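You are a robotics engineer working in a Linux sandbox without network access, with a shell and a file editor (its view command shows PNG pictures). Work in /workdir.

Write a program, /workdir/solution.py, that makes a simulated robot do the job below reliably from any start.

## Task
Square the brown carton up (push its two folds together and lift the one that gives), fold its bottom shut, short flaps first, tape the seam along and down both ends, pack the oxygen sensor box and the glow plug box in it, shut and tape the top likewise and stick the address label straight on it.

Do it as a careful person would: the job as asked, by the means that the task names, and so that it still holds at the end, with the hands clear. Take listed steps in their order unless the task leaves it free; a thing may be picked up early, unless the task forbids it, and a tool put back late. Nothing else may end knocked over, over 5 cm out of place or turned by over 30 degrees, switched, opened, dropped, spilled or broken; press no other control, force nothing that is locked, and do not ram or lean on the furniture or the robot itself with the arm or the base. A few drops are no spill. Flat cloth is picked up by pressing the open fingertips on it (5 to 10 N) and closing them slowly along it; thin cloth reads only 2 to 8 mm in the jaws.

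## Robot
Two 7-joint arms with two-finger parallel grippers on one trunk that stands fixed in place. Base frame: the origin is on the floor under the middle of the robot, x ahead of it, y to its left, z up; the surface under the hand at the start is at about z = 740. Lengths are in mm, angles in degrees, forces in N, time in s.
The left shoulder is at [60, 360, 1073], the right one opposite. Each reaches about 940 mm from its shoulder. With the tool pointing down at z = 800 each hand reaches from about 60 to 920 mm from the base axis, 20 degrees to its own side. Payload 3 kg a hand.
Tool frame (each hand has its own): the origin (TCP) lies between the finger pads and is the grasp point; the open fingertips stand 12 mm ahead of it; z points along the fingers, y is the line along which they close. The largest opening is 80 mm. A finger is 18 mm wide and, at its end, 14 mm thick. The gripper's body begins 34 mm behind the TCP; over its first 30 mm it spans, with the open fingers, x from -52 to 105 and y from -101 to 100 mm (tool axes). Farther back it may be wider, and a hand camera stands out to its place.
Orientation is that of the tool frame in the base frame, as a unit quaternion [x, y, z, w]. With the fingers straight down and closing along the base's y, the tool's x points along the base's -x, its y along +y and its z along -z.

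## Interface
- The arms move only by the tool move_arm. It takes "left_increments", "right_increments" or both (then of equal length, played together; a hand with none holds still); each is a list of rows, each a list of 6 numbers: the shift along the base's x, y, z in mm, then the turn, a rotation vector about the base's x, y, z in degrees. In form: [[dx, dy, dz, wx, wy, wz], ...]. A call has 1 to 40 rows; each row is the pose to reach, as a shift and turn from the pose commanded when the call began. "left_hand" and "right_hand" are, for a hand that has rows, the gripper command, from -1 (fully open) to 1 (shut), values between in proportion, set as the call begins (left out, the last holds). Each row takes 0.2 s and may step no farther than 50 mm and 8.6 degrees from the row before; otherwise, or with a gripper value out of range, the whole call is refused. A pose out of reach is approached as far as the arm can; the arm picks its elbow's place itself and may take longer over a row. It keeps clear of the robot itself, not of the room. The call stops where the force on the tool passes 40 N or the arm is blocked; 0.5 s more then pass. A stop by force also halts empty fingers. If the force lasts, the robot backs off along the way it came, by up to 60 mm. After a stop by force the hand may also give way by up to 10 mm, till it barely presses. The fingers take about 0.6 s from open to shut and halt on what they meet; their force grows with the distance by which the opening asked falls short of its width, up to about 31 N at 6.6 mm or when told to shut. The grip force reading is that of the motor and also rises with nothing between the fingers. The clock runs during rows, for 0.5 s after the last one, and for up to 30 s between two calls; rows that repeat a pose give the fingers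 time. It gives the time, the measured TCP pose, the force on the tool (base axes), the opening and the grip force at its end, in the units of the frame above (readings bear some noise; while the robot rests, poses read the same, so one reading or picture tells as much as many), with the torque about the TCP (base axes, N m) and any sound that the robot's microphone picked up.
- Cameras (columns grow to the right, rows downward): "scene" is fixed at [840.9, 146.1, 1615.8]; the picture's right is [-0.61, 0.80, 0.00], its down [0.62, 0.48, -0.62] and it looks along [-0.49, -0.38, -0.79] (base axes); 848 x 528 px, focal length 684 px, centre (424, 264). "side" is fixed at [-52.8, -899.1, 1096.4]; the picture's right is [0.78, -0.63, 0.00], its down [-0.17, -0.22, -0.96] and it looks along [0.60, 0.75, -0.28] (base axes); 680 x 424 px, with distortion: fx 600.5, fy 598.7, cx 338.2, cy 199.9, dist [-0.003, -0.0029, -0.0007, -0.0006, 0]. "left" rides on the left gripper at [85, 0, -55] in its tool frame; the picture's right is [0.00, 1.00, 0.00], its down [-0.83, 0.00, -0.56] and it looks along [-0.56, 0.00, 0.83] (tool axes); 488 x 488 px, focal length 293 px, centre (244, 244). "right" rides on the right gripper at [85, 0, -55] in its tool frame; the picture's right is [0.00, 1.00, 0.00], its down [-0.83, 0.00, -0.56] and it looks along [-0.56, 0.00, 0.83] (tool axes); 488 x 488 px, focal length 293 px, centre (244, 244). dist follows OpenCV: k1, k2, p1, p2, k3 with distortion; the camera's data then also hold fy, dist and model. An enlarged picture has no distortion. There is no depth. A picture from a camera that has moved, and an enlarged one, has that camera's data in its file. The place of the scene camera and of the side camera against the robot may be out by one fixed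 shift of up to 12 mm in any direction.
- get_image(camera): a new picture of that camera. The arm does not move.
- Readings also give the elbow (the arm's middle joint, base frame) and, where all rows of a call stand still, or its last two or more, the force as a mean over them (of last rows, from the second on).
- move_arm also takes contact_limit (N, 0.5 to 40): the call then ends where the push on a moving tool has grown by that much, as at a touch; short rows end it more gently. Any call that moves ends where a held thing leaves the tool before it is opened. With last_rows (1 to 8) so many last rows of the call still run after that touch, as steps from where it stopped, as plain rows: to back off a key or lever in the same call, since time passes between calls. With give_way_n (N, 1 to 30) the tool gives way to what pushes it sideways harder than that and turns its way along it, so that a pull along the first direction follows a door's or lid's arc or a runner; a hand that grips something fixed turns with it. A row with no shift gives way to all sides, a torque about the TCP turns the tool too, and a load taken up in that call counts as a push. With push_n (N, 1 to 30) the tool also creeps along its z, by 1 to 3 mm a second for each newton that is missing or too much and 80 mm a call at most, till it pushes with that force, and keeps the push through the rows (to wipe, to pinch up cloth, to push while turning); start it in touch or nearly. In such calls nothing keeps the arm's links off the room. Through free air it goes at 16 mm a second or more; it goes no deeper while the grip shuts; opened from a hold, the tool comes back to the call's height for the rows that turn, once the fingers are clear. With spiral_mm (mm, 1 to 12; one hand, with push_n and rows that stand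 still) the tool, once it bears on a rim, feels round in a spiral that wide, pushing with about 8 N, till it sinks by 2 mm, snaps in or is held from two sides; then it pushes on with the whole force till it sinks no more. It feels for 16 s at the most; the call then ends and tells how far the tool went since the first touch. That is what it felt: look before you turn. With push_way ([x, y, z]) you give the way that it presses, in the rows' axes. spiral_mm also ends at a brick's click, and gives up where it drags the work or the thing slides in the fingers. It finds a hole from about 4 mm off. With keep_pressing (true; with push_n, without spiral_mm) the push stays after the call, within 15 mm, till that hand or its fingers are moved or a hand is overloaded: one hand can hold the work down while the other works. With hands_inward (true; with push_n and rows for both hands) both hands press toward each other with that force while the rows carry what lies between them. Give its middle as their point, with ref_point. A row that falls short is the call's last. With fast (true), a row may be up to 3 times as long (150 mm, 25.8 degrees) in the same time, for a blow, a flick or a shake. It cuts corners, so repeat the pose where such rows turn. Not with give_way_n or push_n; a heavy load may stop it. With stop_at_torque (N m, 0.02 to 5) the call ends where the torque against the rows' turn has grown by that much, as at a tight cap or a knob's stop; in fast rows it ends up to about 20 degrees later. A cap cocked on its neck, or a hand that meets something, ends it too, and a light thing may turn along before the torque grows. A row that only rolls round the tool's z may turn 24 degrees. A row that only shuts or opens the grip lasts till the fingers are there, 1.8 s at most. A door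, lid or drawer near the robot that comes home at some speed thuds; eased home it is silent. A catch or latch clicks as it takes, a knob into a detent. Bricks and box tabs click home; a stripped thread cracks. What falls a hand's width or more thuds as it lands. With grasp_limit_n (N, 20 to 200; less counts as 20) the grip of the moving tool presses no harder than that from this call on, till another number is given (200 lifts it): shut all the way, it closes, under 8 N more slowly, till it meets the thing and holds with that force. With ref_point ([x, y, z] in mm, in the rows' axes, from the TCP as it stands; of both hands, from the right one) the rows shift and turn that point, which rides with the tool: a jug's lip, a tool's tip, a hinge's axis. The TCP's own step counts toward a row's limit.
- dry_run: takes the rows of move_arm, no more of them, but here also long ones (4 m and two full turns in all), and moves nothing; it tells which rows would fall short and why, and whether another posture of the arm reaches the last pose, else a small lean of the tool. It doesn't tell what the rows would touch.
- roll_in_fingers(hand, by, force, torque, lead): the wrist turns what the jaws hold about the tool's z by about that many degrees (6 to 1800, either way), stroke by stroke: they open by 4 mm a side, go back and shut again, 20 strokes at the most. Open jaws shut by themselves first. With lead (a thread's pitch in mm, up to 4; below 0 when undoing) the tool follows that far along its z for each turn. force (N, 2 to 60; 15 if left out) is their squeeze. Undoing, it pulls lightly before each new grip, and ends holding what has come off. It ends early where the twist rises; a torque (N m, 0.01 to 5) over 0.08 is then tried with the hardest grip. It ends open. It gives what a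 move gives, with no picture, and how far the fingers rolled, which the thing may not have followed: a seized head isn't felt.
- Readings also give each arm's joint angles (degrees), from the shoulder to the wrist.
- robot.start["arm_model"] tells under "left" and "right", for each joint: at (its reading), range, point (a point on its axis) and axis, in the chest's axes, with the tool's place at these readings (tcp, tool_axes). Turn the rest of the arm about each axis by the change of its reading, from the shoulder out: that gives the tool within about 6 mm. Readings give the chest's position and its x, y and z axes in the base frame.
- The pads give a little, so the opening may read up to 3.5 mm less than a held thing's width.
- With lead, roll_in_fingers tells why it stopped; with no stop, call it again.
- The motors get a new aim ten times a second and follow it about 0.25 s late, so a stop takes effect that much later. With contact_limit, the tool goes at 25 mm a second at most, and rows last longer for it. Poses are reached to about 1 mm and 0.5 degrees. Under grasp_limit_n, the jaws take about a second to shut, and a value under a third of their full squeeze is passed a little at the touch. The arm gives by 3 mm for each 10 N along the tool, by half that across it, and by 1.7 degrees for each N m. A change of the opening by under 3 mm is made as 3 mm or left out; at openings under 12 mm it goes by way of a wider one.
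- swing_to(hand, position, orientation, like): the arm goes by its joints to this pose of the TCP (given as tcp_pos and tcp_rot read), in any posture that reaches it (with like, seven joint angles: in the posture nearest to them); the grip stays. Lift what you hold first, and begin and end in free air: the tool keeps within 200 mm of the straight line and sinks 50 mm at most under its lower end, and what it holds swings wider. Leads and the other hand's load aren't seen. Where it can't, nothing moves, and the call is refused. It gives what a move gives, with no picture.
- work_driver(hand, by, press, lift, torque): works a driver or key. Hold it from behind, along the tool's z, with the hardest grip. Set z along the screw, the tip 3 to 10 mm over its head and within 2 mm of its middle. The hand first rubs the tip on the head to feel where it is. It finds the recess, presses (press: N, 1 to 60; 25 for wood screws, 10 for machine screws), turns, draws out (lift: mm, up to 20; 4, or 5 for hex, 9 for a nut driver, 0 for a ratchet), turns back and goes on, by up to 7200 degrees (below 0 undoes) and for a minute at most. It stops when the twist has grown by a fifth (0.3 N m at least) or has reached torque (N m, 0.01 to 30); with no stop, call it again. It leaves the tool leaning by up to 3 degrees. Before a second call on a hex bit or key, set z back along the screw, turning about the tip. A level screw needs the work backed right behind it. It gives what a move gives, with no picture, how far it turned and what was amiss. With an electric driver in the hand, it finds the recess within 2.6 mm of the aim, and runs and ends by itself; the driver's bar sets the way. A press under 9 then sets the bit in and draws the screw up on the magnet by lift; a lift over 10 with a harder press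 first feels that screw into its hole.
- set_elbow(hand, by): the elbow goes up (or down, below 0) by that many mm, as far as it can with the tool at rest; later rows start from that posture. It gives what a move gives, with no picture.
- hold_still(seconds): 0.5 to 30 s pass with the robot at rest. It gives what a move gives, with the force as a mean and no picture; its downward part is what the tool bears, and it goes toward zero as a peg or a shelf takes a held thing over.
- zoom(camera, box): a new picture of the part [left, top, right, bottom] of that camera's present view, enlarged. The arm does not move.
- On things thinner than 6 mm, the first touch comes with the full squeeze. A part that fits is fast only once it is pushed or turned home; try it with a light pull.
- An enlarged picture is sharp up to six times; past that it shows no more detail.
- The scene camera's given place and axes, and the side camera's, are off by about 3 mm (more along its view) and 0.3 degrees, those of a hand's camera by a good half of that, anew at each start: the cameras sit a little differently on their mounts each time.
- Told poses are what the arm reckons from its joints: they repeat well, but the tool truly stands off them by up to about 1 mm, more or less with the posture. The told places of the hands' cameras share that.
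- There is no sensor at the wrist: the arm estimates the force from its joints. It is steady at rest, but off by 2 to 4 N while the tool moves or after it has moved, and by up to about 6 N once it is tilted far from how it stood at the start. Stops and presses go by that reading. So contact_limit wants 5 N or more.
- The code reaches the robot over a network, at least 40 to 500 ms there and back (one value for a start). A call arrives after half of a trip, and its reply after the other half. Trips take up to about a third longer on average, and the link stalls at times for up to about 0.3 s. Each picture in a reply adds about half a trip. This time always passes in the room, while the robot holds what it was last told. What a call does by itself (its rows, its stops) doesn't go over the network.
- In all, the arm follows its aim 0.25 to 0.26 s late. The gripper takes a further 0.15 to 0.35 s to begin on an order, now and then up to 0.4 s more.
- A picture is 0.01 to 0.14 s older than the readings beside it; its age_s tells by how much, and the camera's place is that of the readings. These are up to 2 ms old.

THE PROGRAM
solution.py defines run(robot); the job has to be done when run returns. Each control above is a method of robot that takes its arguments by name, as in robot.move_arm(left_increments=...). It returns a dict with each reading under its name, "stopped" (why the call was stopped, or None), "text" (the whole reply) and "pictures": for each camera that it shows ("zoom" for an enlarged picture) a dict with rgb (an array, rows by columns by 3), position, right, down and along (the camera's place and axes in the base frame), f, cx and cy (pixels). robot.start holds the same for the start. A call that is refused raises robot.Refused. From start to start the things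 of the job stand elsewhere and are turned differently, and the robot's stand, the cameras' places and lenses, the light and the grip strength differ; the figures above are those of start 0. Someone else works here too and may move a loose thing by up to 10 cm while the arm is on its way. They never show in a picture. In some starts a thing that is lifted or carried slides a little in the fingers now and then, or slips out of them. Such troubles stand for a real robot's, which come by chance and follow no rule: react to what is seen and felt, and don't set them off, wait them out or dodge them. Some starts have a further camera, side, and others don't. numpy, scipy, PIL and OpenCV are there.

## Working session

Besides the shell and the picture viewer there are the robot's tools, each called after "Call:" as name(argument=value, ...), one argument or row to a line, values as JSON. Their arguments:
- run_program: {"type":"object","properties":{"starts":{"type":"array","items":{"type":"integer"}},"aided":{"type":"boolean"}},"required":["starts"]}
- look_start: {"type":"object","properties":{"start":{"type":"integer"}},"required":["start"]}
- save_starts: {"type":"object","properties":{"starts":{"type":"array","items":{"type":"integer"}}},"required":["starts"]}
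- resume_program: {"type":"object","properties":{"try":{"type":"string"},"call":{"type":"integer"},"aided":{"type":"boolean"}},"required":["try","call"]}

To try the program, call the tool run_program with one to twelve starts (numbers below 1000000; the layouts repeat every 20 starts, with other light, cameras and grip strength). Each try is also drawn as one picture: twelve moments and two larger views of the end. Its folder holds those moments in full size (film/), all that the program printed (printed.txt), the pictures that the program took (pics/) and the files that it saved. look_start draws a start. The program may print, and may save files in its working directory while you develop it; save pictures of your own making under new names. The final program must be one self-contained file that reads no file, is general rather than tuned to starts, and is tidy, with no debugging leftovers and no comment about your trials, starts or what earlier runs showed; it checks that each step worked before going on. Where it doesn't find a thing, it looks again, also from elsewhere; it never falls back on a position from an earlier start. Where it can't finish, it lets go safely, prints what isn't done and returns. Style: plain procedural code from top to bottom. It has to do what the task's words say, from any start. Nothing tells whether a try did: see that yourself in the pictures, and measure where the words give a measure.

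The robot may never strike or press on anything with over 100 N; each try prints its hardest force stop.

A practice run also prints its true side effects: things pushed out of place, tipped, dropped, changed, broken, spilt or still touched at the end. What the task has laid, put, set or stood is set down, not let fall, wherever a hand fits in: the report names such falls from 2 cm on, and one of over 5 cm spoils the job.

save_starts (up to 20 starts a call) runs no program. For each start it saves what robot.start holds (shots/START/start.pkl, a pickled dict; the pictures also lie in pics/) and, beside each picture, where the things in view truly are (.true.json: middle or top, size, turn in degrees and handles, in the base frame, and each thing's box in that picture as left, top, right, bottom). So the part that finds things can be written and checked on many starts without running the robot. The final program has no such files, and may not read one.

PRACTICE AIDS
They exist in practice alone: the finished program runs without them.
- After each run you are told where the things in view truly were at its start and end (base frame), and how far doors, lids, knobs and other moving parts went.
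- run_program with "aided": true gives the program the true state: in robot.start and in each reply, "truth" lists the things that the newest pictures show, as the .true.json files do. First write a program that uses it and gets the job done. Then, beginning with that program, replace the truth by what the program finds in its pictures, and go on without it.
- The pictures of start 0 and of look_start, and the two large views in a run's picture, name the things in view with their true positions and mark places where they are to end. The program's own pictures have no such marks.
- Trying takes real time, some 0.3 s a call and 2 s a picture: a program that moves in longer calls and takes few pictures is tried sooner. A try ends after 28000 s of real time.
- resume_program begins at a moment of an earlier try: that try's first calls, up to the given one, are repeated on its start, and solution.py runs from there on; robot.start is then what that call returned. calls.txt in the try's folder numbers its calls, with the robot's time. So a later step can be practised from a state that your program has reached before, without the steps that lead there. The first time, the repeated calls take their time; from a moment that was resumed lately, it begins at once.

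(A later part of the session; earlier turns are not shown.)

```bash
cd /workdir && cat src/2_arms.py src/3_strokes.py
```

```text
# ------------------------------------------------------------------ a model of the arms
# Balls (x, y, z, radius) that cover a hand in its tool frame; the first four are its fingers.
HAND = np.array([(0, y, z, r) for y, z, r in ((-27, 2, 10), (27, 2, 10), (-33, -20, 12), (33, -20, 12))]
                + [(0, y, -52, 18) for y in range(-84, 85, 24)] + [(0, y, -76, 25) for y in range(-76, 77, 38)]
                + [(-39, 0, -60, 15), (-39, 0, -72, 15), (100, 0, -67, 19), (65, 0, -80, 14), (0, 0, -135, 48),
                   (15, 68, -132, 27), (15, -68, -132, 27), (0, 0, -195, 52), (0, 0, -235, 54)], float)
NO_LOAD = np.zeros((0, 4))
USUAL_JOINTS = np.array([0, 0, 0, 120, 0, 60, -45.0])
REST = np.array([-20, -20, 0, 120, 0, 80, -20.0])


def load_arms(start):
    chest, axes = np.array(start['chest position']), np.array(start['chest axes']).T
    for h in HANDS:
        model = start['arm_model'][h]
        axis = np.array([unit(axes @ a) for a in model['axis']])
        tip = shift(chest + axes @ model['tcp'])
        tip[:3, :3] = Rotation.from_matrix(axes @ np.array(model['tool_axes']).T).as_matrix()
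        bot[h, 'arm'] = dict(at=np.array(model['at']), range=np.array(model['range']).T, axis=axis, tip=tip,
                             point=np.array(model['point']) @ axes.T + chest, cross=np.array([np.cross(np.eye(3), a) for a in axis]))


def forward(hand, joints):
    """Tool poses, joint points and joint axes for rows of joint angles."""
    arm = bot[hand, 'arm']
    angle = (joints - arm['at'])[..., None, None]
    turns = np.eye(3) + sin(angle) * arm['cross'] + (1 - cos(angle)) * (arm['cross'] @ arm['cross'])
    T = np.tile(np.eye(4), (len(joints), 1, 1))
    points, axes = np.zeros((2, len(joints), 7, 3))
    for i in range(7):
        points[:, i], axes[:, i] = T[:, :3, :3] @ arm['point'][i] + T[:, :3, 3], T[:, :3, :3] @ arm['axis'][i]
        T[:, :3, :3] = T[:, :3, :3] @ turns[:, i]
        T[:, :3, 3] = points[:, i] - T[:, :3, :3] @ arm['point'][i]
    return T @ arm['tip'], points, axes


def inverse(hand, joints, goals, rounds):
    """The least joint motion toward the goals, and by how many mm they are still missed."""
    low, high = bot[hand, 'arm']['range']
    for i in range(rounds + 1):
        T, points, axes = forward(hand, joints)
        M = goals[:, :3, :3] @ np.swapaxes(T[:, :3, :3], 1, 2)
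        spin = (M - np.swapaxes(M, 1, 2))[:, [2, 0, 1], [1, 2, 0]] / 2
        size = np.linalg.norm(spin, axis=1) + 1e-9
        spin *= (np.arctan2(size, (np.trace(M, axis1=1, axis2=2) - 1) / 2) / size)[:, None]
        error = np.hstack([(goals[:, :3, 3] - T[:, :3, 3]) / 1000, spin])
        if i == rounds:
            return joints, np.linalg.norm(error * [1000, 1000, 1000, 200, 200, 200], axis=1)
        J = np.concatenate([np.cross(axes, T[:, None, :3, 3] - points) / 1000, axes], axis=2)
        for _ in range(2):
            change = np.degrees(J @ np.linalg.solve(np.swapaxes(J, 1, 2) @ J + 1e-5 * np.eye(6), error[..., None]))[..., 0]
            J = J * ~((joints <= low) & (change < 0) | (joints >= high) & (change > 0))[..., None]
        change *= np.minimum(1, 30 / (np.abs(change).max(axis=1, keepdims=True) + 1e-9))
        joints = np.clip(joints + change, low, high)


def balls(hand, joints, load=NO_LOAD):
    """Balls that cover hand, load and arm (the six last are its fixed stand), for joint angles of any shape."""
    T, P, A = forward(hand, joints.reshape(-1, 7))
    ahead = A[:, 4] * np.sign(np.sum(A[:, 4] * (P[:, 4] - P[:, 3]), axis=1, keepdims=True))
    links = [(P[:, 4] - ahead * d + A[:, 5] * s, r) for d, s, r in
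             ((0, 0, 58), (0, 70, 58), (65, 90, 34), (120, 82, 32), (175, 50, 48), (230, 0, 60), (310, 0, 60))]
    links += [(P[:, 3] + A[:, 3] * s, 62) for s in (-55, 55)] + [(P[:, 0] + (P[:, 2] - P[:, 0]) * t, 62) for t in (0.85, 0.6)]
    links += [(P[:, 0] + (P[:, 2] - P[:, 0]) * 0.35, 62)] + [(P[:, 1] + A[:, 1] * s, 62) for s in (-70, 70)]
    links += [(P[:, 0] - Z * d, 75) for d in (0, 100, 200)]
    held = np.vstack([HAND, load])
    middles = np.concatenate([apply(T, held[:, :3]), np.stack([c for c, r in links], axis=1)], axis=1)
    radii = np.r_[held[:, 3], [r for c, r in links]]
    return middles.reshape(*joints.shape[:-1], -1, 3), radii


def gap(a, b):
    """The least distance between two sets of balls."""
    square = (a[0] ** 2).sum(-1)[..., :, None] + (b[0] ** 2).sum(-1)[..., None, :] - 2 * a[0] @ np.swapaxes(b[0], -1, -2)
    return (np.sqrt(np.maximum(square, 0)) - a[1][:, None] - b[1]).min(axis=(-1, -2))


def clearance(middles, radii, ignore=()):
    """The least distance of balls from the things that stand on the table."""
    least = np.full(middles.shape[:-2], 1000.0)
    for name, blocks in world['blocks'].items():
        for T, half in blocks if name not in ignore else ():
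            out = np.abs((middles - T[:3, 3]) @ T[:3, :3]) - half
            distance = np.linalg.norm(np.maximum(out, 0), axis=-1) + np.minimum(out.max(axis=-1), 0)
            least = np.minimum(least, (distance - radii).min(axis=-1))
    return least


def lack(have, want):
    """A cost that is nil where there is as much room as wanted, and 10 where there is none."""
    return 10 * (np.maximum(want - have, 0) / want) ** 2


def other(hand):
    return HANDS[1 - HANDS.index(hand)]


def arm_now(hand):
    return balls(hand, reading(hand, 'joint angles'), bot[hand, 'load'])


def follow(hand, rows, seeds, ignore=('carton',), load=NO_LOAD, beside=None):
    """For each column of rows of tool poses: the cost of the best posture that follows it, and its joint angles."""
    count = rows.shape[1]
    spread = np.random.default_rng(0).uniform(-1, 1, (seeds, 7)) * [50, 20, 50, 20, 110, 30, 0]
    spread[:2] = 0
    spread[:, 6] = np.resize([-75, 75], seeds)
    joints = np.tile(USUAL_JOINTS + spread, (count, 1))
    joints[:, 0] += np.repeat(np.degrees(np.arctan2(360 - rows[0, :, 1, 3] * SIDE[hand], rows[0, :, 0, 3])), seeds)
    goals = np.repeat(rows, seeds, axis=1)
    joints, miss = inverse(hand, joints, goals[0], 18)
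    track = [joints]
    for goal in goals[1:]:
        joints, missed = inverse(hand, joints, goal, 3)
        miss = np.maximum(miss, missed)
        track.append(joints)
    track = np.array(track)
    low, high = bot[hand, 'arm']['range']
    cost = 10 * np.maximum(miss - 1, 0) + lack(np.minimum(track - low, high - track).min(axis=(0, 2)), 10)
    cost += np.maximum(np.abs(np.diff(track, axis=0, prepend=track[:1])).max(axis=(0, 2)) - 25, 0) / 2
    cost += np.abs(track[..., [0, 2]]).max(axis=(0, 2)) / 100
    alive = np.flatnonzero(cost < 100)
    if len(alive):
        stand, rooms = arm_now(other(hand)), []
        for i, joints in enumerate(track[:, alive]):
            middles, radii = balls(hand, joints, load)
            moving, height = (middles[:, :-6], radii[:-6]), middles[..., 2] - radii - TABLE
            rooms.append([lack(clearance(*moving, ignore), 15), lack(height[:, 4:len(HAND)].min(axis=1), 15),
                          lack(height[:, -17:-8].min(axis=1), 50), lack(gap(moving, (stand[0][-6:], stand[1][-6:])), 30),
                          lack(gap((middles[:, :-15], radii[:-15]), (middles[:, -6:], radii[-6:])), 30)])
            if beside is not None:
                rooms[-1].append(lack(gap(moving, (beside[0][i, alive // seeds], beside[1])) + 5, 20))
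        cost[alive] += np.max(rooms, axis=0).sum(axis=0)
    best = np.arange(count) * seeds + cost.reshape(count, seeds).argmin(axis=1)
    return cost[best], track[:, best]


def rehearse(paths, seeds=4, loads={}, **options):
    """The cost of playing paths together, and the joint angles. A path's entries are poses or stacks of alternatives."""
    hands = list(paths)
    keys = np.concatenate([np.reshape(paths[h], (len(paths[h]), -1, 4, 4)) for h in hands], axis=1)
    rows = np.split(np.array(filled(keys, 70, 16)), len(hands), axis=1)
    total, tracks, beside = 0, {}, None
    for h, own in zip(hands, rows):
        cost, tracks[h] = follow(h, own, seeds, load=loads.get(h, NO_LOAD), beside=beside, **options)
        total = total + cost
        beside = balls(h, tracks[h], loads.get(h, NO_LOAD))
    return total, tracks


def at(frames, paths):
    """A stroke put into each of several frames."""
    return {h: np.asarray(frames) @ np.array(p)[:, None] for h, p in paths.items()}


def easiest(options, lay_out, **how):
    """The one of several options whose stroke the arms play most easily."""
    strokes = [lay_out(option) for option in options]
    cost = rehearse({h: np.stack([s[h] for s in strokes], axis=1) for h in strokes[0]}, **how)[0]
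    return options[int(cost.argmin())]


# ------------------------------------------------------------------ going from one stroke to the next
def swing(hand, joints):
    T = forward(hand, joints[None])[0][0]
    reply = call('swing_to', hand=hand, position=T[:3, 3].tolist(), like=joints.tolist(),
                 orientation=Rotation.from_matrix(T[:3, :3]).as_quat().tolist())
    bot[hand] = measured(hand)
    if reply['stopped']:
        raise Trouble(reply['stopped'])


def room_on_way(legs):
    """The least room that swings by the joints, one after the other, leave to the things and the other arm."""
    now = {h: reading(h, 'joint angles') for h in HANDS}
    least = []
    for hand, joints in legs:
        middles, radii = balls(hand, np.linspace(now[hand], joints, 20), bot[hand, 'load'])
        moving = middles[:, :-6], radii[:-6]
        room = np.minimum(clearance(*moving), gap(moving, balls(other(hand), now[other(hand)], bot[other(hand), 'load'])) + 20)
        least.append(np.minimum(room, (moving[0][..., 2] - moving[1]).min(axis=1) - TABLE)[1:].min())
        now[hand] = joints
    return min(least)


def travel(goals):
    """Swing the arms to postures, directly where there is room, else by way of their rest."""
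    direct = [[(h, goals[h]) for h in order] for order in itertools.permutations(goals)]
    detours = [[(h, REST) for h in first] + legs
               for first in (['left'], ['right'], HANDS, HANDS[::-1]) for legs in direct]
    routes = [legs for legs in direct + detours if all(h in goals or not bot[h, 'busy'] for h, joints in legs)]
    refusal = None
    for attempt in range(4):
        legs = routes.pop(int(np.argmax([min(room_on_way(legs), 35) for legs in routes])))
        try:
            for hand, joints in legs:
                if np.abs(joints - reading(hand, 'joint angles')).max() > 1:
                    swing(hand, joints)
            return
        except bot['robot'].Refused as error:
            refusal = error
            if not routes:
                break
    raise Trouble('no way for the arm: %s' % refusal)


def rest(*hands):
    travel({h: REST for h in hands})


def take_up(frame, paths, **how):
    """Bring the hands to the start of a stroke, in postures that can play all of it."""
    cost, tracks = rehearse(at([frame], paths), seeds=40, **how)
    if cost[0] > 60:
        raise Trouble('the arms have no room for this')
    goals = {h: track[0, 0] for h, track in tracks.items()}
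    for h in HANDS:
        if h not in goals and not bot[h, 'busy'] and gap(balls(other(h), tracks[other(h)]), arm_now(h)).min() < 60:
            goals[h] = REST
    travel(goals)
    stroke(frame, paths, slice(1), speed=100)


# ------------------------------------------------------------------ the carton and the strokes that work it
# The carton's frame lies in the middle of its walls, x along the seam and z toward the end that is worked on.
BOARD = 3.5
LENGTH, WIDTH, FLAP = 240.0, 170.0, 86.0
HALF = np.array([LENGTH / 2 + BOARD, WIDTH / 2 + BOARD, 52.3])     # outside, when shut
SHORT_HINGE = np.array([(LENGTH + BOARD) / 2, 0, 46.0])
LONG_HINGE = np.array([0, (WIDTH + BOARD) / 2, 50.0])
RIM = 137.0                                                       # the height of open flaps
OPEN = np.array([HALF[0], HALF[1], RIM])
TIP, PAD = 12.0, 14.0                                             # a finger's reach past the TCP and its thickness

# The tape gun's frame lies in the middle of its outline, x toward the nose and z along the roll's axle.
ROLLER, ROLLER_RADIUS = np.array([141.5, -50.5, 0]), 12.0
ROLL, ROLL_RADIUS = np.array([36.0, 9.0, 0]), 53.5
GUN_HALF_HEIGHT = 29.0
GUN = np.array([(x, -16.5, 0, 16) for x in range(-140, -20, 25)] + [(105, -35, -10, 24), (141.5, -50.5, 14, 13), (141.5, -50.5, -14, 13)]
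               + [(36 + 26 * cos(a), 9 + 26 * sin(a), 0, 33) for a in range(0, 360, 60)], float)
GUN_GRIP = shift((-39, -16.5, 2)) @ turn(Y, -26) @ tool((0, 0, 0), -Z, X)      # the hand leans toward the end of the handle
GUN_LOAD = np.column_stack([apply(np.linalg.inv(GUN_GRIP), GUN[:, :3]), GUN[:, 3]])

LABEL_LENGTH, LABEL_WIDTH, FEEDER_HEIGHT = 114.0, 76.0, 75.0


def corners(low, high):
    return np.array(list(itertools.product(*zip(low, high))), float)


def paired(rows):
    """Paths for both hands from rows of (left, right) poses."""
    return dict(zip(HANDS, map(list, zip(*rows))))


def flat_press():
    """Fingertips down on the flat carton. A lying carton's frame is under the wall that stays down, x toward the left fold."""
    return {h: [tool((115 * SIDE[h] - WIDTH / 2, 0, z + TIP), -Z, X * SIDE[h]) for z in (200, 60, 16)] for h in HANDS}


def drift(angle):
    """How far the carton is pushed to the right as it opens, which keeps its left wall off the left hand."""
    return np.interp(angle, [15, 55, 90], [0, 30, 100])


def fold_poses(angle, squeeze):
    """Fingers at the two folds of a carton opened by an angle.

    The left wall rises against the back of the left hand; at last the right hand leans over till its back lies on the top."""
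    fold = LENGTH / 2 - drift(angle)
    left = turn(Y, np.interp(angle, [60, 100], [0, 18])) @ tool((0, 0, TIP), -Z, X)
    left = raised(left, 2 - apply(left, np.array([[9, 0, TIP]]))[0, 2])
    back = apply(left, np.array([(-9, 0, TIP), (-52, 0, -46), (-52, 0, -81)]))
    wall = (np.maximum(back[:, 2] - BOARD, 0) * -cos(angle) + BOARD) / sin(angle)
    reach = max(BOARD * sin(angle) - back[0, 0], *(wall - back[:, 0])[1:])
    lean = np.interp(angle, [25, 70, 100], [0, 30, 48])
    out, down = np.array([-cos(lean), 0, sin(lean)]), np.array([-sin(lean), 0, -cos(lean)])
    corner = np.array([fold - LENGTH - WIDTH * cos(angle), 0, BOARD + WIDTH * sin(angle)])
    skin = BOARD * max(sin(angle - lean), sin(lean)) - squeeze
    return shift(X * (fold + reach - squeeze)) @ left, tool(corner + down * (7.4 - TIP) + out * (skin + 9), down, out)


def squaring(angle=2, squeeze=10.0):
    """Down beside the folds, squeeze, and lift the right fold until the walls stand."""
    angles = [angle] + [a for a in (5, 8, 14, *range(20, 101, 10)) if a > angle + 2]
    rows = [[raised(T, z) for T in fold_poses(angle, -7)] for z in (200, 70, 0)]
    return paired(rows + [fold_poses(a, np.interp(a, [8, 20, 40], [squeeze, 3, 0.7])) for a in angles])


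def overbending():
    """Board springs back, so the walls are pushed on well past square and eased back."""
    there = [fold_poses(a, 0.7)[1] for a in (100, 109, 118, 127, 136)]
    back = [shift(X * (drift(a) - drift(90))) @ fold_poses(a, -2.5)[1] for a in (130, 120, 110, 100, 90, 80)]
    return {'right': there + back + [shift(way) @ back[-1] for way in ((-30, 0, 50), (-50, 0, 150))]}


def trimming(angle):
    """Fingertips on the top of the lying carton draw it over the wall below."""
    top = WIDTH + 2 * BOARD + TIP
    return {'right': [tool((x, 0, top + up), -Z, -X) for x, up in ((-40, 120), (-40, 25), (-40, -1.5), (WIDTH * cos(angle) - 40, -1.5),
                                                                   (WIDTH * cos(angle) - 40, 25), (-40, 120))]}


def tips_on_walls(axis, spot, camera, clear):
    """Flat fingertips on two opposite walls, or that far clear of them."""
    return [tool(spot + axis * side * (HALF @ axis + TIP + clear), -axis * side, camera) for side in (1, -1)]


def carried(start, end, lift, outline, count=6):
    """Frames from start to end that keep the lowest corner of the outline just over the table."""
    frames = [blend(start, end, part) for part in np.linspace(0, 1, count)]
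    floor = apply(start, outline)[:, 2].min()
    return [raised(T, floor + lift - apply(T, outline)[:, 2].min()) for T in frames] + [end]


def rolling(start, end, axis, spot, camera, outline):
    """Squeeze two walls between the fingertips, roll the carton from start to end in the air and let go."""
    def hold(frame, clear, up=0):
        return [raised(frame @ T, up) for T in tips_on_walls(axis, spot, camera, clear)]
    rows = [hold(start, 35, 200), hold(start, 20), hold(start, 4), hold(start, -3.5)]
    rows += [hold(frame, -3.5) for frame in carried(start, end, 12, outline)]
    return paired(rows + [hold(end, 8), hold(end, 15, 70), hold(end, 40, 220)])


def standing_up(start, end):
    """From lying on a long wall to standing bottom up."""
    lying = start @ shift(Z * HALF[1]) @ turn(X, -90)
    return rolling(lying, end @ shift(Z * RIM), X, np.array([0, -55, 10]), Z - Y, corners(-OPEN, OPEN))


def on_end(frame):
    return frame @ shift(Z * HALF[0]) @ turn(Y, 90)


def turning_on_end(start, end):
    """From standing bottom up to standing on a short wall, the open top toward the robot."""
    return rolling(start @ shift(Z * RIM), on_end(end), Y, np.array([-45, 0, 0]), Z - X, corners(-OPEN, HALF))


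def carrying(start, end, flap, offset, spread, skew=0.0):
    """Pinch the two long flaps, carry the carton from start to end, squaring it on the way, and bend the flaps outward."""
    def hold(frame, up=0, out=0, along=offset, askew=0.0):
        return [frame @ tool((s * (along + flap * LONG_HINGE[1] * sin(askew)), flap * s * (LONG_HINGE[1] + out), RIM - 14 + up), -Z, X * s * offset)
                for s in (1, -1)]
    rows = [hold(start, up, askew=skew) for up in (120, 45, 0, 10)] + [hold(blend(start, end, 0.5), 10), hold(end, 10), hold(end)]
    if spread:
        return paired(rows + [hold(end, 0, 34), hold(end, 0, 34, 0), hold(end, -2, 85, 0), hold(end, 0, 45, 0), hold(end, 120, 45, 0)])
    return paired(rows + [hold(end, 120)])


def pinching(height, spread=False):
    return carrying(shift(Z * height), shift(Z * height), 1, 80, spread)


def flap_point(hinge, outward, angle, radius):
    """A point on the outer face of a flap that is folded in by an angle."""
    return hinge + (Z * cos(angle) - outward * sin(angle)) * radius + (outward * cos(angle) + Z * sin(angle)) * BOARD / 2


def short_flap_folding(camera):
    """One finger of each open hand takes a short flap far past flat, so that it springs back to flat."""
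    def poses(angle, radius, up=0):
        reach = 40 + (PAD if angle <= 90 else 0)
        return [tool(flap_point(SHORT_HINGE * (s, 1, 1), X * s, angle, radius) + (reach * s, -33 * camera, TIP + up), -Z, Y * camera)
                for s in (1, -1)]
    rows = [poses(-14, 62, 140), poses(-14, 62, 45)] + [poses(a, 62) for a in (-14, 0, 15, 30, 45, 60, 75, 90)]
    rows += [poses(a, r) for a, r in ((105, 46), (120, 42), (135, 39), (150, 38), (177, 38), (140, 40), (115, 40), (91, 40))]
    return paired(rows + [poses(91, 40, 40), poses(91, 40, 200)])


def long_flap_folding():
    def poses(angle, up=0):
        lean = np.interp(angle, [0, 90], [8, 25])
        both = []
        for s in (1, -1):
            T = tool((0, 0, 0), -Z * cos(lean) - Y * s * sin(lean), Y * s)
            face = Y * s * cos(angle) + Z * sin(angle)
            edges = apply(T, np.array([(-9, 0, TIP), (9, 0, TIP)]))
            point = flap_point(LONG_HINGE * (1, s, 1), Y * s, angle, 56) + (25 * s, 0, up)
            both.append(shift(point - edges[0] + face * max(0, (edges[0] - edges[1]) @ face)) @ T)
        return both
    rows = [poses(-32, 140), poses(-32, 55)] + [poses(a) for a in (-32, -15, 0, 15, 30, 45, 60, 75, 95, 70, 50, 30)]
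    return paired(rows + [poses(10, 130)])


def dialling(angles, by):
    """The open fingers go into the slot between the half shut long flaps and turn the carton like a screw."""
    edges = [flap_point(LONG_HINGE * (1, s, 1), Y * s, a, FLAP) for s, a in zip((1, -1), angles)]
    play = np.degrees(np.arcsin(np.clip((edges[0][1] - edges[1][1] - 2 * BOARD) / 110, 0, 0.8))) - 9.5
    low = np.array([0, (edges[0][1] + edges[1][1]) / 2, min(edges[0][2], edges[1][2]) - 18 + TIP])
    return [turn(Z, a) @ shift(low + Z * up) @ turn(Z, np.sign(by) * more) for a, more, up in
            ((0, 0, 130), (0, 0, 40), (0, 0, 0), (0, play, 0), (by / 2, play, 0), (by, play, 0), (by, 0, 0), (by, 0, 130))]


def gun_at(x, height, lean):
    """The hand that holds the gun with its roller over the seam at x, the handle leaning the way it goes, toward -x."""
    return shift((x, 0, HALF[2] + height)) @ tool((0, 0, 0), -Y, X * sin(lean) - Z * cos(lean)) @ shift(-ROLLER) @ GUN_GRIP


def holding(x, height, y=0.0, camera=180.0):
    """The fingertips on both long flaps."""
    return tool((x, y, HALF[2] + TIP + height), -Z, (cos(camera), sin(camera), 0))


def taping():
    """The legs of laying the tape up one end, along the seam and down the other, as (left hand's keys, gun's keys).

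    The left hand holds the carton ahead of the gun, makes way for it and then holds behind it."""
    return {'start': ([(-100, 110)], [(175, 90, -45)]),
            'astride': ([(-100, 25)], []),
            'hold': ([(-100, -4.5)], []),
            'to wall': ([], [(175, 30, -45), (146, -52, -45)]),
            'on wall': ([], [(133, -52, -45)]),
            'up': ([], [(133, -3, -45), (134, 8, -42), (129, 15, -32), (123, 17, -21), (117, 17, -10)]),
            'on top': ([], [(117, 10, -10)]),
            'first half': ([], [(30, 10, -10)]),
            'make way': ([(-100, 40), (-400, 170, 80, 135), (-400, 230, 80, 90)], []),
            'second half': ([], [(-120, 10, -10)]),
            'lean over': ([], [(-123, 17, -10), (-126, 18, 8), (-129, 18, 26), (-132, 17, 44), (-138, 13, 62), (-146, -6, 62)]),
            'come back': ([(-200, 210, 70, 90), (-20, 150, 0, 90), (-20, 20, 0, 90)], []),
            'hold again': ([(-20, -4.5, 0, 90)], []),
            'on far wall': ([], [(-133, -6, 62)]),
            'down': ([], [(-133, -52, 62)]),
            'cut': ([], [(-195, -40, 62)]),
            'leave': ([(-20, 130, 0, 90)], [(-195, 0, 62)])}


def taping_paths():
    rows = [[None, None]]
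    for holds, guns in taping().values():
        for hold, gun in itertools.zip_longest(holds, guns):
            rows.append([holding(*hold) if hold else rows[-1][0], gun_at(*gun) if gun else rows[-1][1]])
    return dict(reversed(paired(rows[1:]).items()))


def righting(lean):
    """The left hand pinches the upper flap of the carton that stands on a short wall, and tips it onto its bottom."""
    start, end = on_end(np.eye(4)), shift((50, 0, HALF[2])) @ turn(Y, 180)
    grip = tool((-SHORT_HINGE[0], 0, -124), Z * cos(lean) - Y * sin(lean), Y)
    off = [grip @ shift((0, 0, -back)) for back in (40, 90)]
    tipping = [T @ grip for T in carried(start, end, 0, corners(-OPEN, HALF), 10)[:-1]]
    return {'left': [raised(start @ off[1], 40), start @ off[0]] + tipping + [end @ off[0], raised(end @ off[1], 60)]}


def picking(grip, hand):
    return {hand: [raised(grip, z) for z in (210, 70, 0)]}


def box_grip(size, off_middle):
    """The tool pose on a box, in a frame under its middle with x along it; the camera is toward +x."""
    return tool((-off_middle, 0, size[2] - 9), -Z, X)


def packing(size, floor, camera):
    """A box goes in across the seam; the hand with its camera only just fits between the long walls."""
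    return picking(tool((0, -33 * camera, floor + size[2] - 9), -Z, Y * camera), 'left')


def pitched(point, pitch):
    return tool(point, X * cos(pitch) - Z * sin(pitch), Y)


def peeling():
    """Taking the label by the end that sticks out, in a frame at that end with x along it."""
    points = (-50, 0, 160), (-32, 0, 40), (-30, 0, 0), (2, 0, 0), (8, 0, 20), (0, 0, 45), (-30, 0, 110), (-40, 0, 170)
    return {'left': [pitched(p, 47) for p in points]}


def labelling():
    """The free end goes down first, then the middle; the right hand holds the carton while the fingers peel off."""
    def back(pitch):
        return Z * sin(pitch) - X * cos(pitch)
    far = np.array([LABEL_LENGTH / 2, HALF[1] / 2, HALF[2]])
    rows = [pitched(far + back(rest) * 76 + back(pitch) * 33 + Z * up, pitch) for pitch, rest, up in
            ((47, 57, 120), (47, 57, 25), (47, 50, -1), (50, 35, -1), (55, 20, -1), (62, 0, 1))]
    rows += [shift(way) @ rows[-1] for way in ((-12, 0, -6), (-45, 0, -6), (-55, 0, 110))]
    steady = [tool((95, -62, HALF[2] + TIP + up), -Z, -Y) for up in [130, 20] + [-2] * 6 + [130]]
    return {'left': rows, 'right': steady}
```

```bash
cd /workdir && cat src/4_vision.py
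```

```text
# ------------------------------------------------------------------ seeing
# A shape is a list of convex pieces, each given by its corners. A thing is found by moving its shape
# until the outline covers the pixels of its colour.
BOXES = {'oxygen sensor box': ((130.0, 50.0, 40.0), 'blue'), 'glow plug box': ((110.0, 45.0, 35.0), 'orange')}
FEEDER_HALF = np.array([59.0, 60.0, FEEDER_HEIGHT / 2])
LABEL_OFFSET = -26.0                  # from the middle of the feeder to that of the label
LEAFLET_HALF = np.array([96.5, 210.0, 132.5])
FINE = 2                              # masks are finer than pictures by this much


def project(view, points):
    d = points - view['position']
    depth = np.maximum(d @ view['along'], 20)
    return np.stack([view['cx'] + view['f'] * (d @ view['right']) / depth, view['cy'] + view['f'] * (d @ view['down']) / depth], -1)


def sight(view, pixels):
    return view['along'] + ((pixels[..., :1] - view['cx']) * view['right'] + (pixels[..., 1:] - view['cy']) * view['down']) / view['f']


def on_plane(view, pixels, z):
    rays = sight(view, pixels)
    return view['position'] + rays * (z - view['position'][2]) / np.minimum(rays[..., 2:], -0.05)


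def outline(view, shape, pose):
    mask = np.zeros(view['seen'].shape, np.uint8)
    for piece in shape:
        pixels = (project(view, apply(pose, piece)) * FINE - 0.5) * 16
        cv2.fillConvexPoly(mask, cv2.convexHull(pixels.clip(-2e5, 2e5).round().astype(np.int32)), 1, cv2.LINE_8, 4)
    return mask


def unhidden(view, pixels):
    """Where a hand's picture shows neither its own open fingers nor the other arm."""
    column, row = pixels[..., 0] - view['cx'], pixels[..., 1] - view['cy']
    middles, radii = arm_now(other(view['hand']))
    middles = middles - view['position']
    rays = sight(view, pixels[4::8, 4::8])
    ahead = np.maximum(rays @ middles.T / np.linalg.norm(rays, axis=2, keepdims=True), 0)
    hidden = ((middles ** 2).sum(axis=1) - ahead ** 2 < (radii + 10) ** 2).any(axis=2)
    return ((row < 64) | (np.abs(column) < 92) & (row < 215)) & (cv2.resize(hidden.astype(np.uint8), row.shape) == 0)


def balanced(view, rgb):
    """The picture's colours as shares of the bare table's, which evens out colour cast and shade."""
    x, y = view['ground'][..., 0], view['ground'][..., 1]
    near, depth = (world['edge'][0] + 20, 420) if world.get('edge') else (450, 170)
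    over = view['seen'] & (x > near) & (x < near + depth) & (y > -750) & (y < 250)
    tint = np.log(rgb / rgb[..., 1:2])
    if (view['hand'], 'cast') not in bot:
        sample = tint[over]
        blue = sample[:, 2] - sample[:, 0]
        bot[view['hand'], 'cast'] = np.median(sample[np.abs(blue - np.percentile(blue, 70)) < 0.05], axis=0)
    cast = bot[view['hand'], 'cast']
    bare = over & (np.abs(tint - cast).max(axis=2) < 0.07)
    green = rgb[..., 1]
    shade = usual = np.percentile(green[bare], 60) if bare.sum() > 2000 else 170.0
    for _ in range(3):
        weight = (bare & (green > 0.72 * shade) & (green < 1.15 * shade)).astype(np.float32)
        shade = (cv2.blur(weight * green, (241, 241)) + 0.01 * usual) / (cv2.blur(weight, (241, 241)) + 0.01)
    return (rgb / np.exp(cast) / shade[..., None]).astype(np.float32)


def photo(hand):
    """A picture of a hand's camera, with masks of its colours."""
    view = dict(call('get_image', camera=hand)['pictures'][hand], hand=hand)
    rgb = cv2.resize(cv2.GaussianBlur(view['rgb'].astype(np.float32), (0, 0), 0.7), None, fx=FINE, fy=FINE) + 1
    pixels = (np.dstack(np.mgrid[:len(rgb), :len(rgb)][::-1]) + 0.5) / FINE
    view.update(seen=unhidden(view, pixels), ground=on_plane(view, pixels, TABLE))
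    hue, strength, light = cv2.split(cv2.cvtColor(balanced(view, rgb), cv2.COLOR_RGB2HSV))
    hue = (hue + 180) % 360 - 180
    view.update(hue=hue, strength=strength, light=light, colours={
        'table': (strength < 0.12) & (light > 0.68),
        'brown': (hue > 24) & (hue < 50) & (strength > 0.22) & (light > 0.12),
        'orange': (hue > 7) & (hue < 26.5) & (strength > 0.18) & (light > 0.7),
        'red': (hue > -15) & (hue < 9) & (strength > 0.33) & (light > 0.25),
        'blue': (hue > -155) & (hue < -105) & (strength > 0.14) & (light > 0.4),
        'dark': (strength < 0.3) & (light < 0.7),
        'cream': (hue > 10) & (hue < 70) & (strength > 0.045) & (strength < 0.22) & (light > 0.8)})
    return view


def votes(view, table=-1.0, rest=0.0, **colours):
    """How much each pixel speaks for a thing: so much for each colour named, for the bare table and for the rest."""
    weight = np.where(view['colours']['table'], table, rest)
    for colour, value in colours.items():
        weight[view['colours'][colour]] = value
    return cv2.GaussianBlur((weight * view['seen']).astype(np.float32), (0, 0), 1.5)


def fit(views, weights, shape_of, guesses, steps=(), inverted=()):
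    """The best (x, y, azimuth, further figures of the shape) near the guesses, and the share of its outline that agrees.

    Inverted are pieces of the shape that must not have its colour."""
    def total(masks):
        return sum(cv2.mean(w, m)[0] * cv2.countNonZero(m) for w, m in zip(weights, masks))

    def cover(figures):
        pose, shape = place(*figures[:3]), shape_of(*figures[3:])
        masks = [outline(view, shape, pose) for view in views]
        return total(masks) - (2 * total([outline(view, inverted, pose) for view in views]) if inverted else 0), masks

    def climb(figures, scale):
        simplex = np.vstack([figures, figures + np.diag([16, 16, 8, *steps]) * scale])
        result = minimize(lambda f: -cover(f)[0], figures, method='Nelder-Mead',
                          options=dict(initial_simplex=simplex, xatol=abs(scale), fatol=np.inf, maxfev=100 * len(figures)))
        return result.fun, result.x
    starts = sorted(np.array(guesses, float), key=lambda g: -cover(g)[0])[:3]
    figures = min((climb(g, 2) for g in starts), key=lambda c: c[0])[1]
    for scale in (-1, 0.4, -0.15):
        figures = climb(figures, scale)[1]
    score, masks = cover(figures)
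    area = sum(np.count_nonzero(m[v['seen']]) for v, m in zip(views, masks))
    spill = [w[(cv2.dilate(m, np.ones((25, 25))) > cv2.dilate(m, np.ones((7, 7)))) & v['seen']] for v, w, m in zip(views, weights, masks)]
    return figures, score / max(area, 1500) - max(0, np.mean(np.r_[np.concatenate(spill), -1] > 0.5) - 0.1)


def over_table(points):
    depth = points[..., 0] - world['edge'][0] - world['edge'][1] * points[..., 1]
    return (depth > 0) & (depth < 650) & (points[..., 1] > -950) & (points[..., 1] < 450)


def blobs(view, colour, z, least):
    """The place at a height, and the hull in the picture, of each patch of a colour on the table that covers so many mm2."""
    mask = cv2.morphologyEx((view['colours'][colour] & view['seen']).astype(np.uint8), cv2.MORPH_CLOSE, np.ones((9, 9)))
    for contour in cv2.findContours(mask, cv2.RETR_EXTERNAL, cv2.CHAIN_APPROX_NONE)[0]:
        point = on_plane(view, contour[:, 0].mean(axis=0) / FINE, TABLE + z)
        area = cv2.contourArea(contour) * ((point - view['position']) @ view['along'] / view['f'] / FINE) ** 2
        if area > least and over_table(point):
            yield point, cv2.convexHull(contour)


def patches(views, colour, z, least):
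    return [point for view in views for point, hull in blobs(view, colour, z, least)]


def block(pose, low, high):
    return pose @ shift((np.array(low) + high) / 2), (np.array(high) - low) / 2


def lying_shape(angle):
    folds = [(LENGTH / 2 - a - b * cos(angle), BOARD + b * sin(angle)) for a in (0, LENGTH) for b in (0, WIDTH)]
    return [np.array([(x + BOARD * sin(angle) * dx, y, z + dz) for x, z in folds for y in (-RIM, RIM) for dx in (-1, 1) for dz in (-BOARD, BOARD)])]


def standing_shape(height, angles, skew=0.0):
    """The carton with the middle of its walls at a height; the upper flaps (+x, -x, +y, -y) are folded in by the angles."""
    shape = [corners(-HALF, HALF * (1, 1, -1))] if height < RIM else []
    for outward, hinge, angle in zip((X, -X, Y, -Y), (SHORT_HINGE, SHORT_HINGE, LONG_HINGE, LONG_HINGE), angles):
        across = np.cross(Z, outward)
        ends = np.outer([-1, 1], across * (HALF @ np.abs(across)))
        top = outward * (HALF @ np.abs(outward)) + Z * hinge[2]
        tip = top + (Z * cos(angle) - outward * sin(angle)) * FLAP
        shape += [np.vstack([ends + top, ends + top * (1, 1, 0) - Z * height]), np.vstack([ends * 0.97 + top, ends * 0.97 + tip])]
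    return [piece @ np.array([X, (sin(skew), cos(skew), 0), Z]) + Z * height for piece in shape]


def on_end_shape():
    return [apply(on_end(np.eye(4)), corners(-OPEN, HALF))]


def gun_shape(face):
    ring = np.array([(cos(a), sin(a), 0) for a in range(0, 360, 15)]) * ROLL_RADIUS + ROLL
    pieces = [corners((-153.5, -27, -15), (-24, -6, 15)), np.vstack([ring + Z * 24, ring - Z * 24])]
    return [piece * (1, face, face) + Z * GUN_HALF_HEIGHT for piece in pieces]


def find_gun(views):
    """The tape gun, on either of its sides."""
    weights = [votes(v, brown=0.3, orange=0.3, red=1) for v in views]
    results = []
    for face in (1, -1):
        guesses = [(*(p - apply(turn(Z, a), np.array([[x, y * face, 0]]))[0])[:2], a) for p in patches(views, 'red', 45, 1200)
                   for a in range(0, 360, 15) for x, y in ((-90, -16.5), ROLL[:2])]
        if guesses:
            results.append((*fit(views, weights, lambda: gun_shape(face), guesses), face))
    if not results or max(r[1] for r in results) < 0.45:
        return None
    figures, _, face = max(results, key=lambda r: r[1])
    pose = place(*figures, GUN_HALF_HEIGHT) @ turn(X, 90 - 90 * face)
    world['blocks']['tape gun'] = [block(pose, (-154, -27, -29), (-18, -6, 16)), block(pose, (-18, -45, -29), (90, 63, 29)),
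                                   block(pose, (90, -63, -29), (154, -10, 29))]
    return pose


def find_box(views, name):
    size, colour = BOXES[name]
    low, high = np.multiply(size, (-0.5, -0.5, 0)), np.multiply(size, (0.5, 0.5, 1))
    guesses = [(p[0], p[1], a) for p in patches(views, colour, size[2], 400) for a in range(0, 180, 20)]
    if not guesses:
        return None
    for view in views:
        hulls = [hull for point, hull in blobs(view, colour, size[2], 300)]
        view['colours']['box'] = sum(cv2.fillConvexPoly(np.zeros(view['seen'].shape, np.uint8), hull, 1) for hull in hulls) > np.zeros_like(view['seen'])
    weights = [votes(v, rest=-0.5, box=1, red=-1) for v in views]
    figures, quality = fit(views, weights, lambda: [corners(low, high)], guesses)
    if quality < 0.5:
        return None
    world['blocks'][name] = [block(place(*figures), low, high)]
    return place(*figures)


def label_shape():
    return [corners((-LABEL_LENGTH / 2, -LABEL_WIDTH / 2, 0), (LABEL_LENGTH / 2, LABEL_WIDTH / 2, 0))]


def find_feeder(views):
    """The dark feeder round its pale label, with x pointing away from the end where the label sticks out."""
    low, high = FEEDER_HALF * (-1, -1, 0), FEEDER_HALF * (1, 1, 2)
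    label = label_shape()[0] + (LABEL_OFFSET, 0, FEEDER_HEIGHT)
    guesses = [(p[0] + x, p[1] + y, a) for p in patches(views, 'dark', 45, 4000)
               for x, y, a in itertools.product((-25, 0, 25), (-25, 0, 25), range(0, 360, 30))]
    if not guesses:
        return None
    weights = [votes(v, rest=-1, dark=1) for v in views]
    figures, quality = fit(views, weights, lambda: [corners(low, high), label], guesses, inverted=[label])
    if quality < 0.5:
        return None
    pose = place(*figures)
    world['blocks']['feeder'] = [block(pose, low, high), block(pose, label.min(axis=0) - Z * 5, label.max(axis=0))]
    return pose


def find_leaflet(views):
    """The leaflet leans away from the robot."""
    x, y, z = LEAFLET_HALF
    shape = [np.array([(-x, -y, 0), (-x, y, 0), (x, -y, 2 * z), (x, y, 2 * z)])]
    weights = [votes(v, rest=-0.3, brown=0, cream=1) for v in views]
    figures, quality = fit(views, weights, lambda: shape, list(itertools.product(range(650, 1101, 75), range(-600, 101, 100), [0])))
    if quality < 0.25:
        return None
    pose = place(*figures)
    lean = pose @ shift(Z * z) @ turn(Y, np.degrees(np.arctan2(x, z)))
    world['blocks']['leaflet'] = [block(lean, (0, -y, -np.hypot(x, z)), (40, y, np.hypot(x, z)))]
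    return pose


def find_edge(views):
    """The near edge of the table as (x at y = 0, slope): the line with light beyond it and dark before it."""
    points = np.concatenate([v['ground'][v['seen']][::7] for v in views])
    light = np.concatenate([((v['light'] > 0.62) | v['colours']['brown'])[v['seen']][::7] for v in views])
    near = (points[:, 1] > -650) & (points[:, 1] < 200)
    lines = []
    for slope in np.linspace(-0.3, 0.3, 25):
        x = points[near, 0] - slope * points[near, 1]
        bright, count = (np.convolve(np.histogram(x, np.arange(100, 650, 4), weights=w)[0], np.ones(8), 'valid') for w in (light[near] * 1.0, None))
        share = (bright + 5) / (count + 10)
        step = share[8:] - share[:-8]
        lines.append((step.max(), 132 + 4 * step.argmax(), slope))
    contrast, x, slope = max(lines)
    return (x, slope) if contrast > 0.35 else None


def camera_pose(target, side, slant, distance):
    """The tool pose whose camera looks down at the target from one side, with the fingers out of the way."""
    out = np.array([cos(side), sin(side), 0])
    T = tool((0, 0, 0), -Z * cos(slant - 19) - out * sin(slant - 19), out)
    return shift(target + (Z * cos(slant) + out * sin(slant)) * distance - T[:3, :3] @ (85, 0, -55)) @ T


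def look(target, distance, hands=HANDS, again=0, slants=(20, 30)):
    """Pictures of a place; each look again comes from other sides."""
    sides = {'left': (60, 100, 140, 180), 'right': (-20, -60, -100, -140)}
    options = list(itertools.product(*[[(side + 20 * again, slant + 5 * again) for side in sides[h] for slant in slants] for h in hands]))
    def lay_out(option):
        return {h: [camera_pose(np.array(target), *way, distance + 40 * again)] for h, way in zip(hands, option)}
    take_up(np.eye(4), lay_out(easiest(options, lay_out, ignore=())), ignore=())
    if min(reading(h, 'opening') for h in hands) < 75:
        jaws(hands, 80)
    return [photo(h) for h in hands]


def survey():
    """Find the table's edge and the things that stand on it; gives the pictures."""
    finders = {'tape gun': find_gun, 'feeder': find_feeder, 'leaflet': find_leaflet}
    finders.update({name: lambda views, name=name: find_box(views, name) for name in BOXES if name not in world['packed']})
    for again in range(3):
        views = []
        for x, back in ((400, 16), (540, 8)):
            fingers = -Z * cos(back) - X * sin(back)
            take_up(np.eye(4), {h: [tool((x - 40 * again, -220 + (240 + 60 * again) * SIDE[h], 1220), fingers, -X)] for h in HANDS})
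            views += [photo(h) for h in HANDS]
        world['edge'] = world.get('edge') or find_edge(views)
        for name in list(finders) if world['edge'] else ():
            pose = finders[name](views)
            if pose is not None:
                world[name] = pose
                del finders[name]
        if not finders:
            return views
    missing = [name for name in finders if name not in world]
    if missing:
        raise Trouble('could not find: ' + ', '.join(missing))
    return views


def fit_carton(views, shape_of, guesses, steps):
    weights = [votes(v, rest=-0.5, brown=1) for v in views]
    for view, weight in zip(views, weights):
        for name in ('tape gun', 'feeder', *BOXES):
            for T, half in world['blocks'].get(name, ()):
                weight[outline(view, [corners(-half, half)], T) > 0] *= 0.3
        if world['packed']:
            weight[view['colours']['blue'] | view['colours']['orange']] = 0
    return fit(views, weights, shape_of, guesses, steps)


def find_carton(shape_of, figures=(), steps=(), slants=(30, 42)):
    """Look for the carton where it should be, then all about; gives its frame on the table and the figures of its shape."""
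    last, (middle, half) = world['carton'], world['blocks']['carton'][0]
    for again in range(3):
        views = look(middle[:3, 3], min(3 * np.linalg.norm(half), 600), again=again, slants=slants) if again < 2 else survey()
        guesses = [(*last[:2, 3], azimuth(last), *figures)]
        guesses += [(*p[:2], azimuth(last) + a, *figures) for p in patches(views, 'brown', half[2], 15000) for a in (-60, -30, 0, 30, 60, 90)]
        found, quality = fit_carton(views, shape_of, guesses, steps)
        if quality > 0.8:
            frame = place(*found[:2], (found[2] - azimuth(last) + 90) % 180 - 90 + azimuth(last))
            note_carton(frame, shape_of(*found[3:]))
            return frame, found[3:]
    raise Trouble('the carton does not look as it should')


def note_carton(frame, shape):
    world['carton'] = frame
    world['blocks']['carton'] = [block(frame, np.vstack(shape).min(axis=0), np.vstack(shape).max(axis=0))]
```

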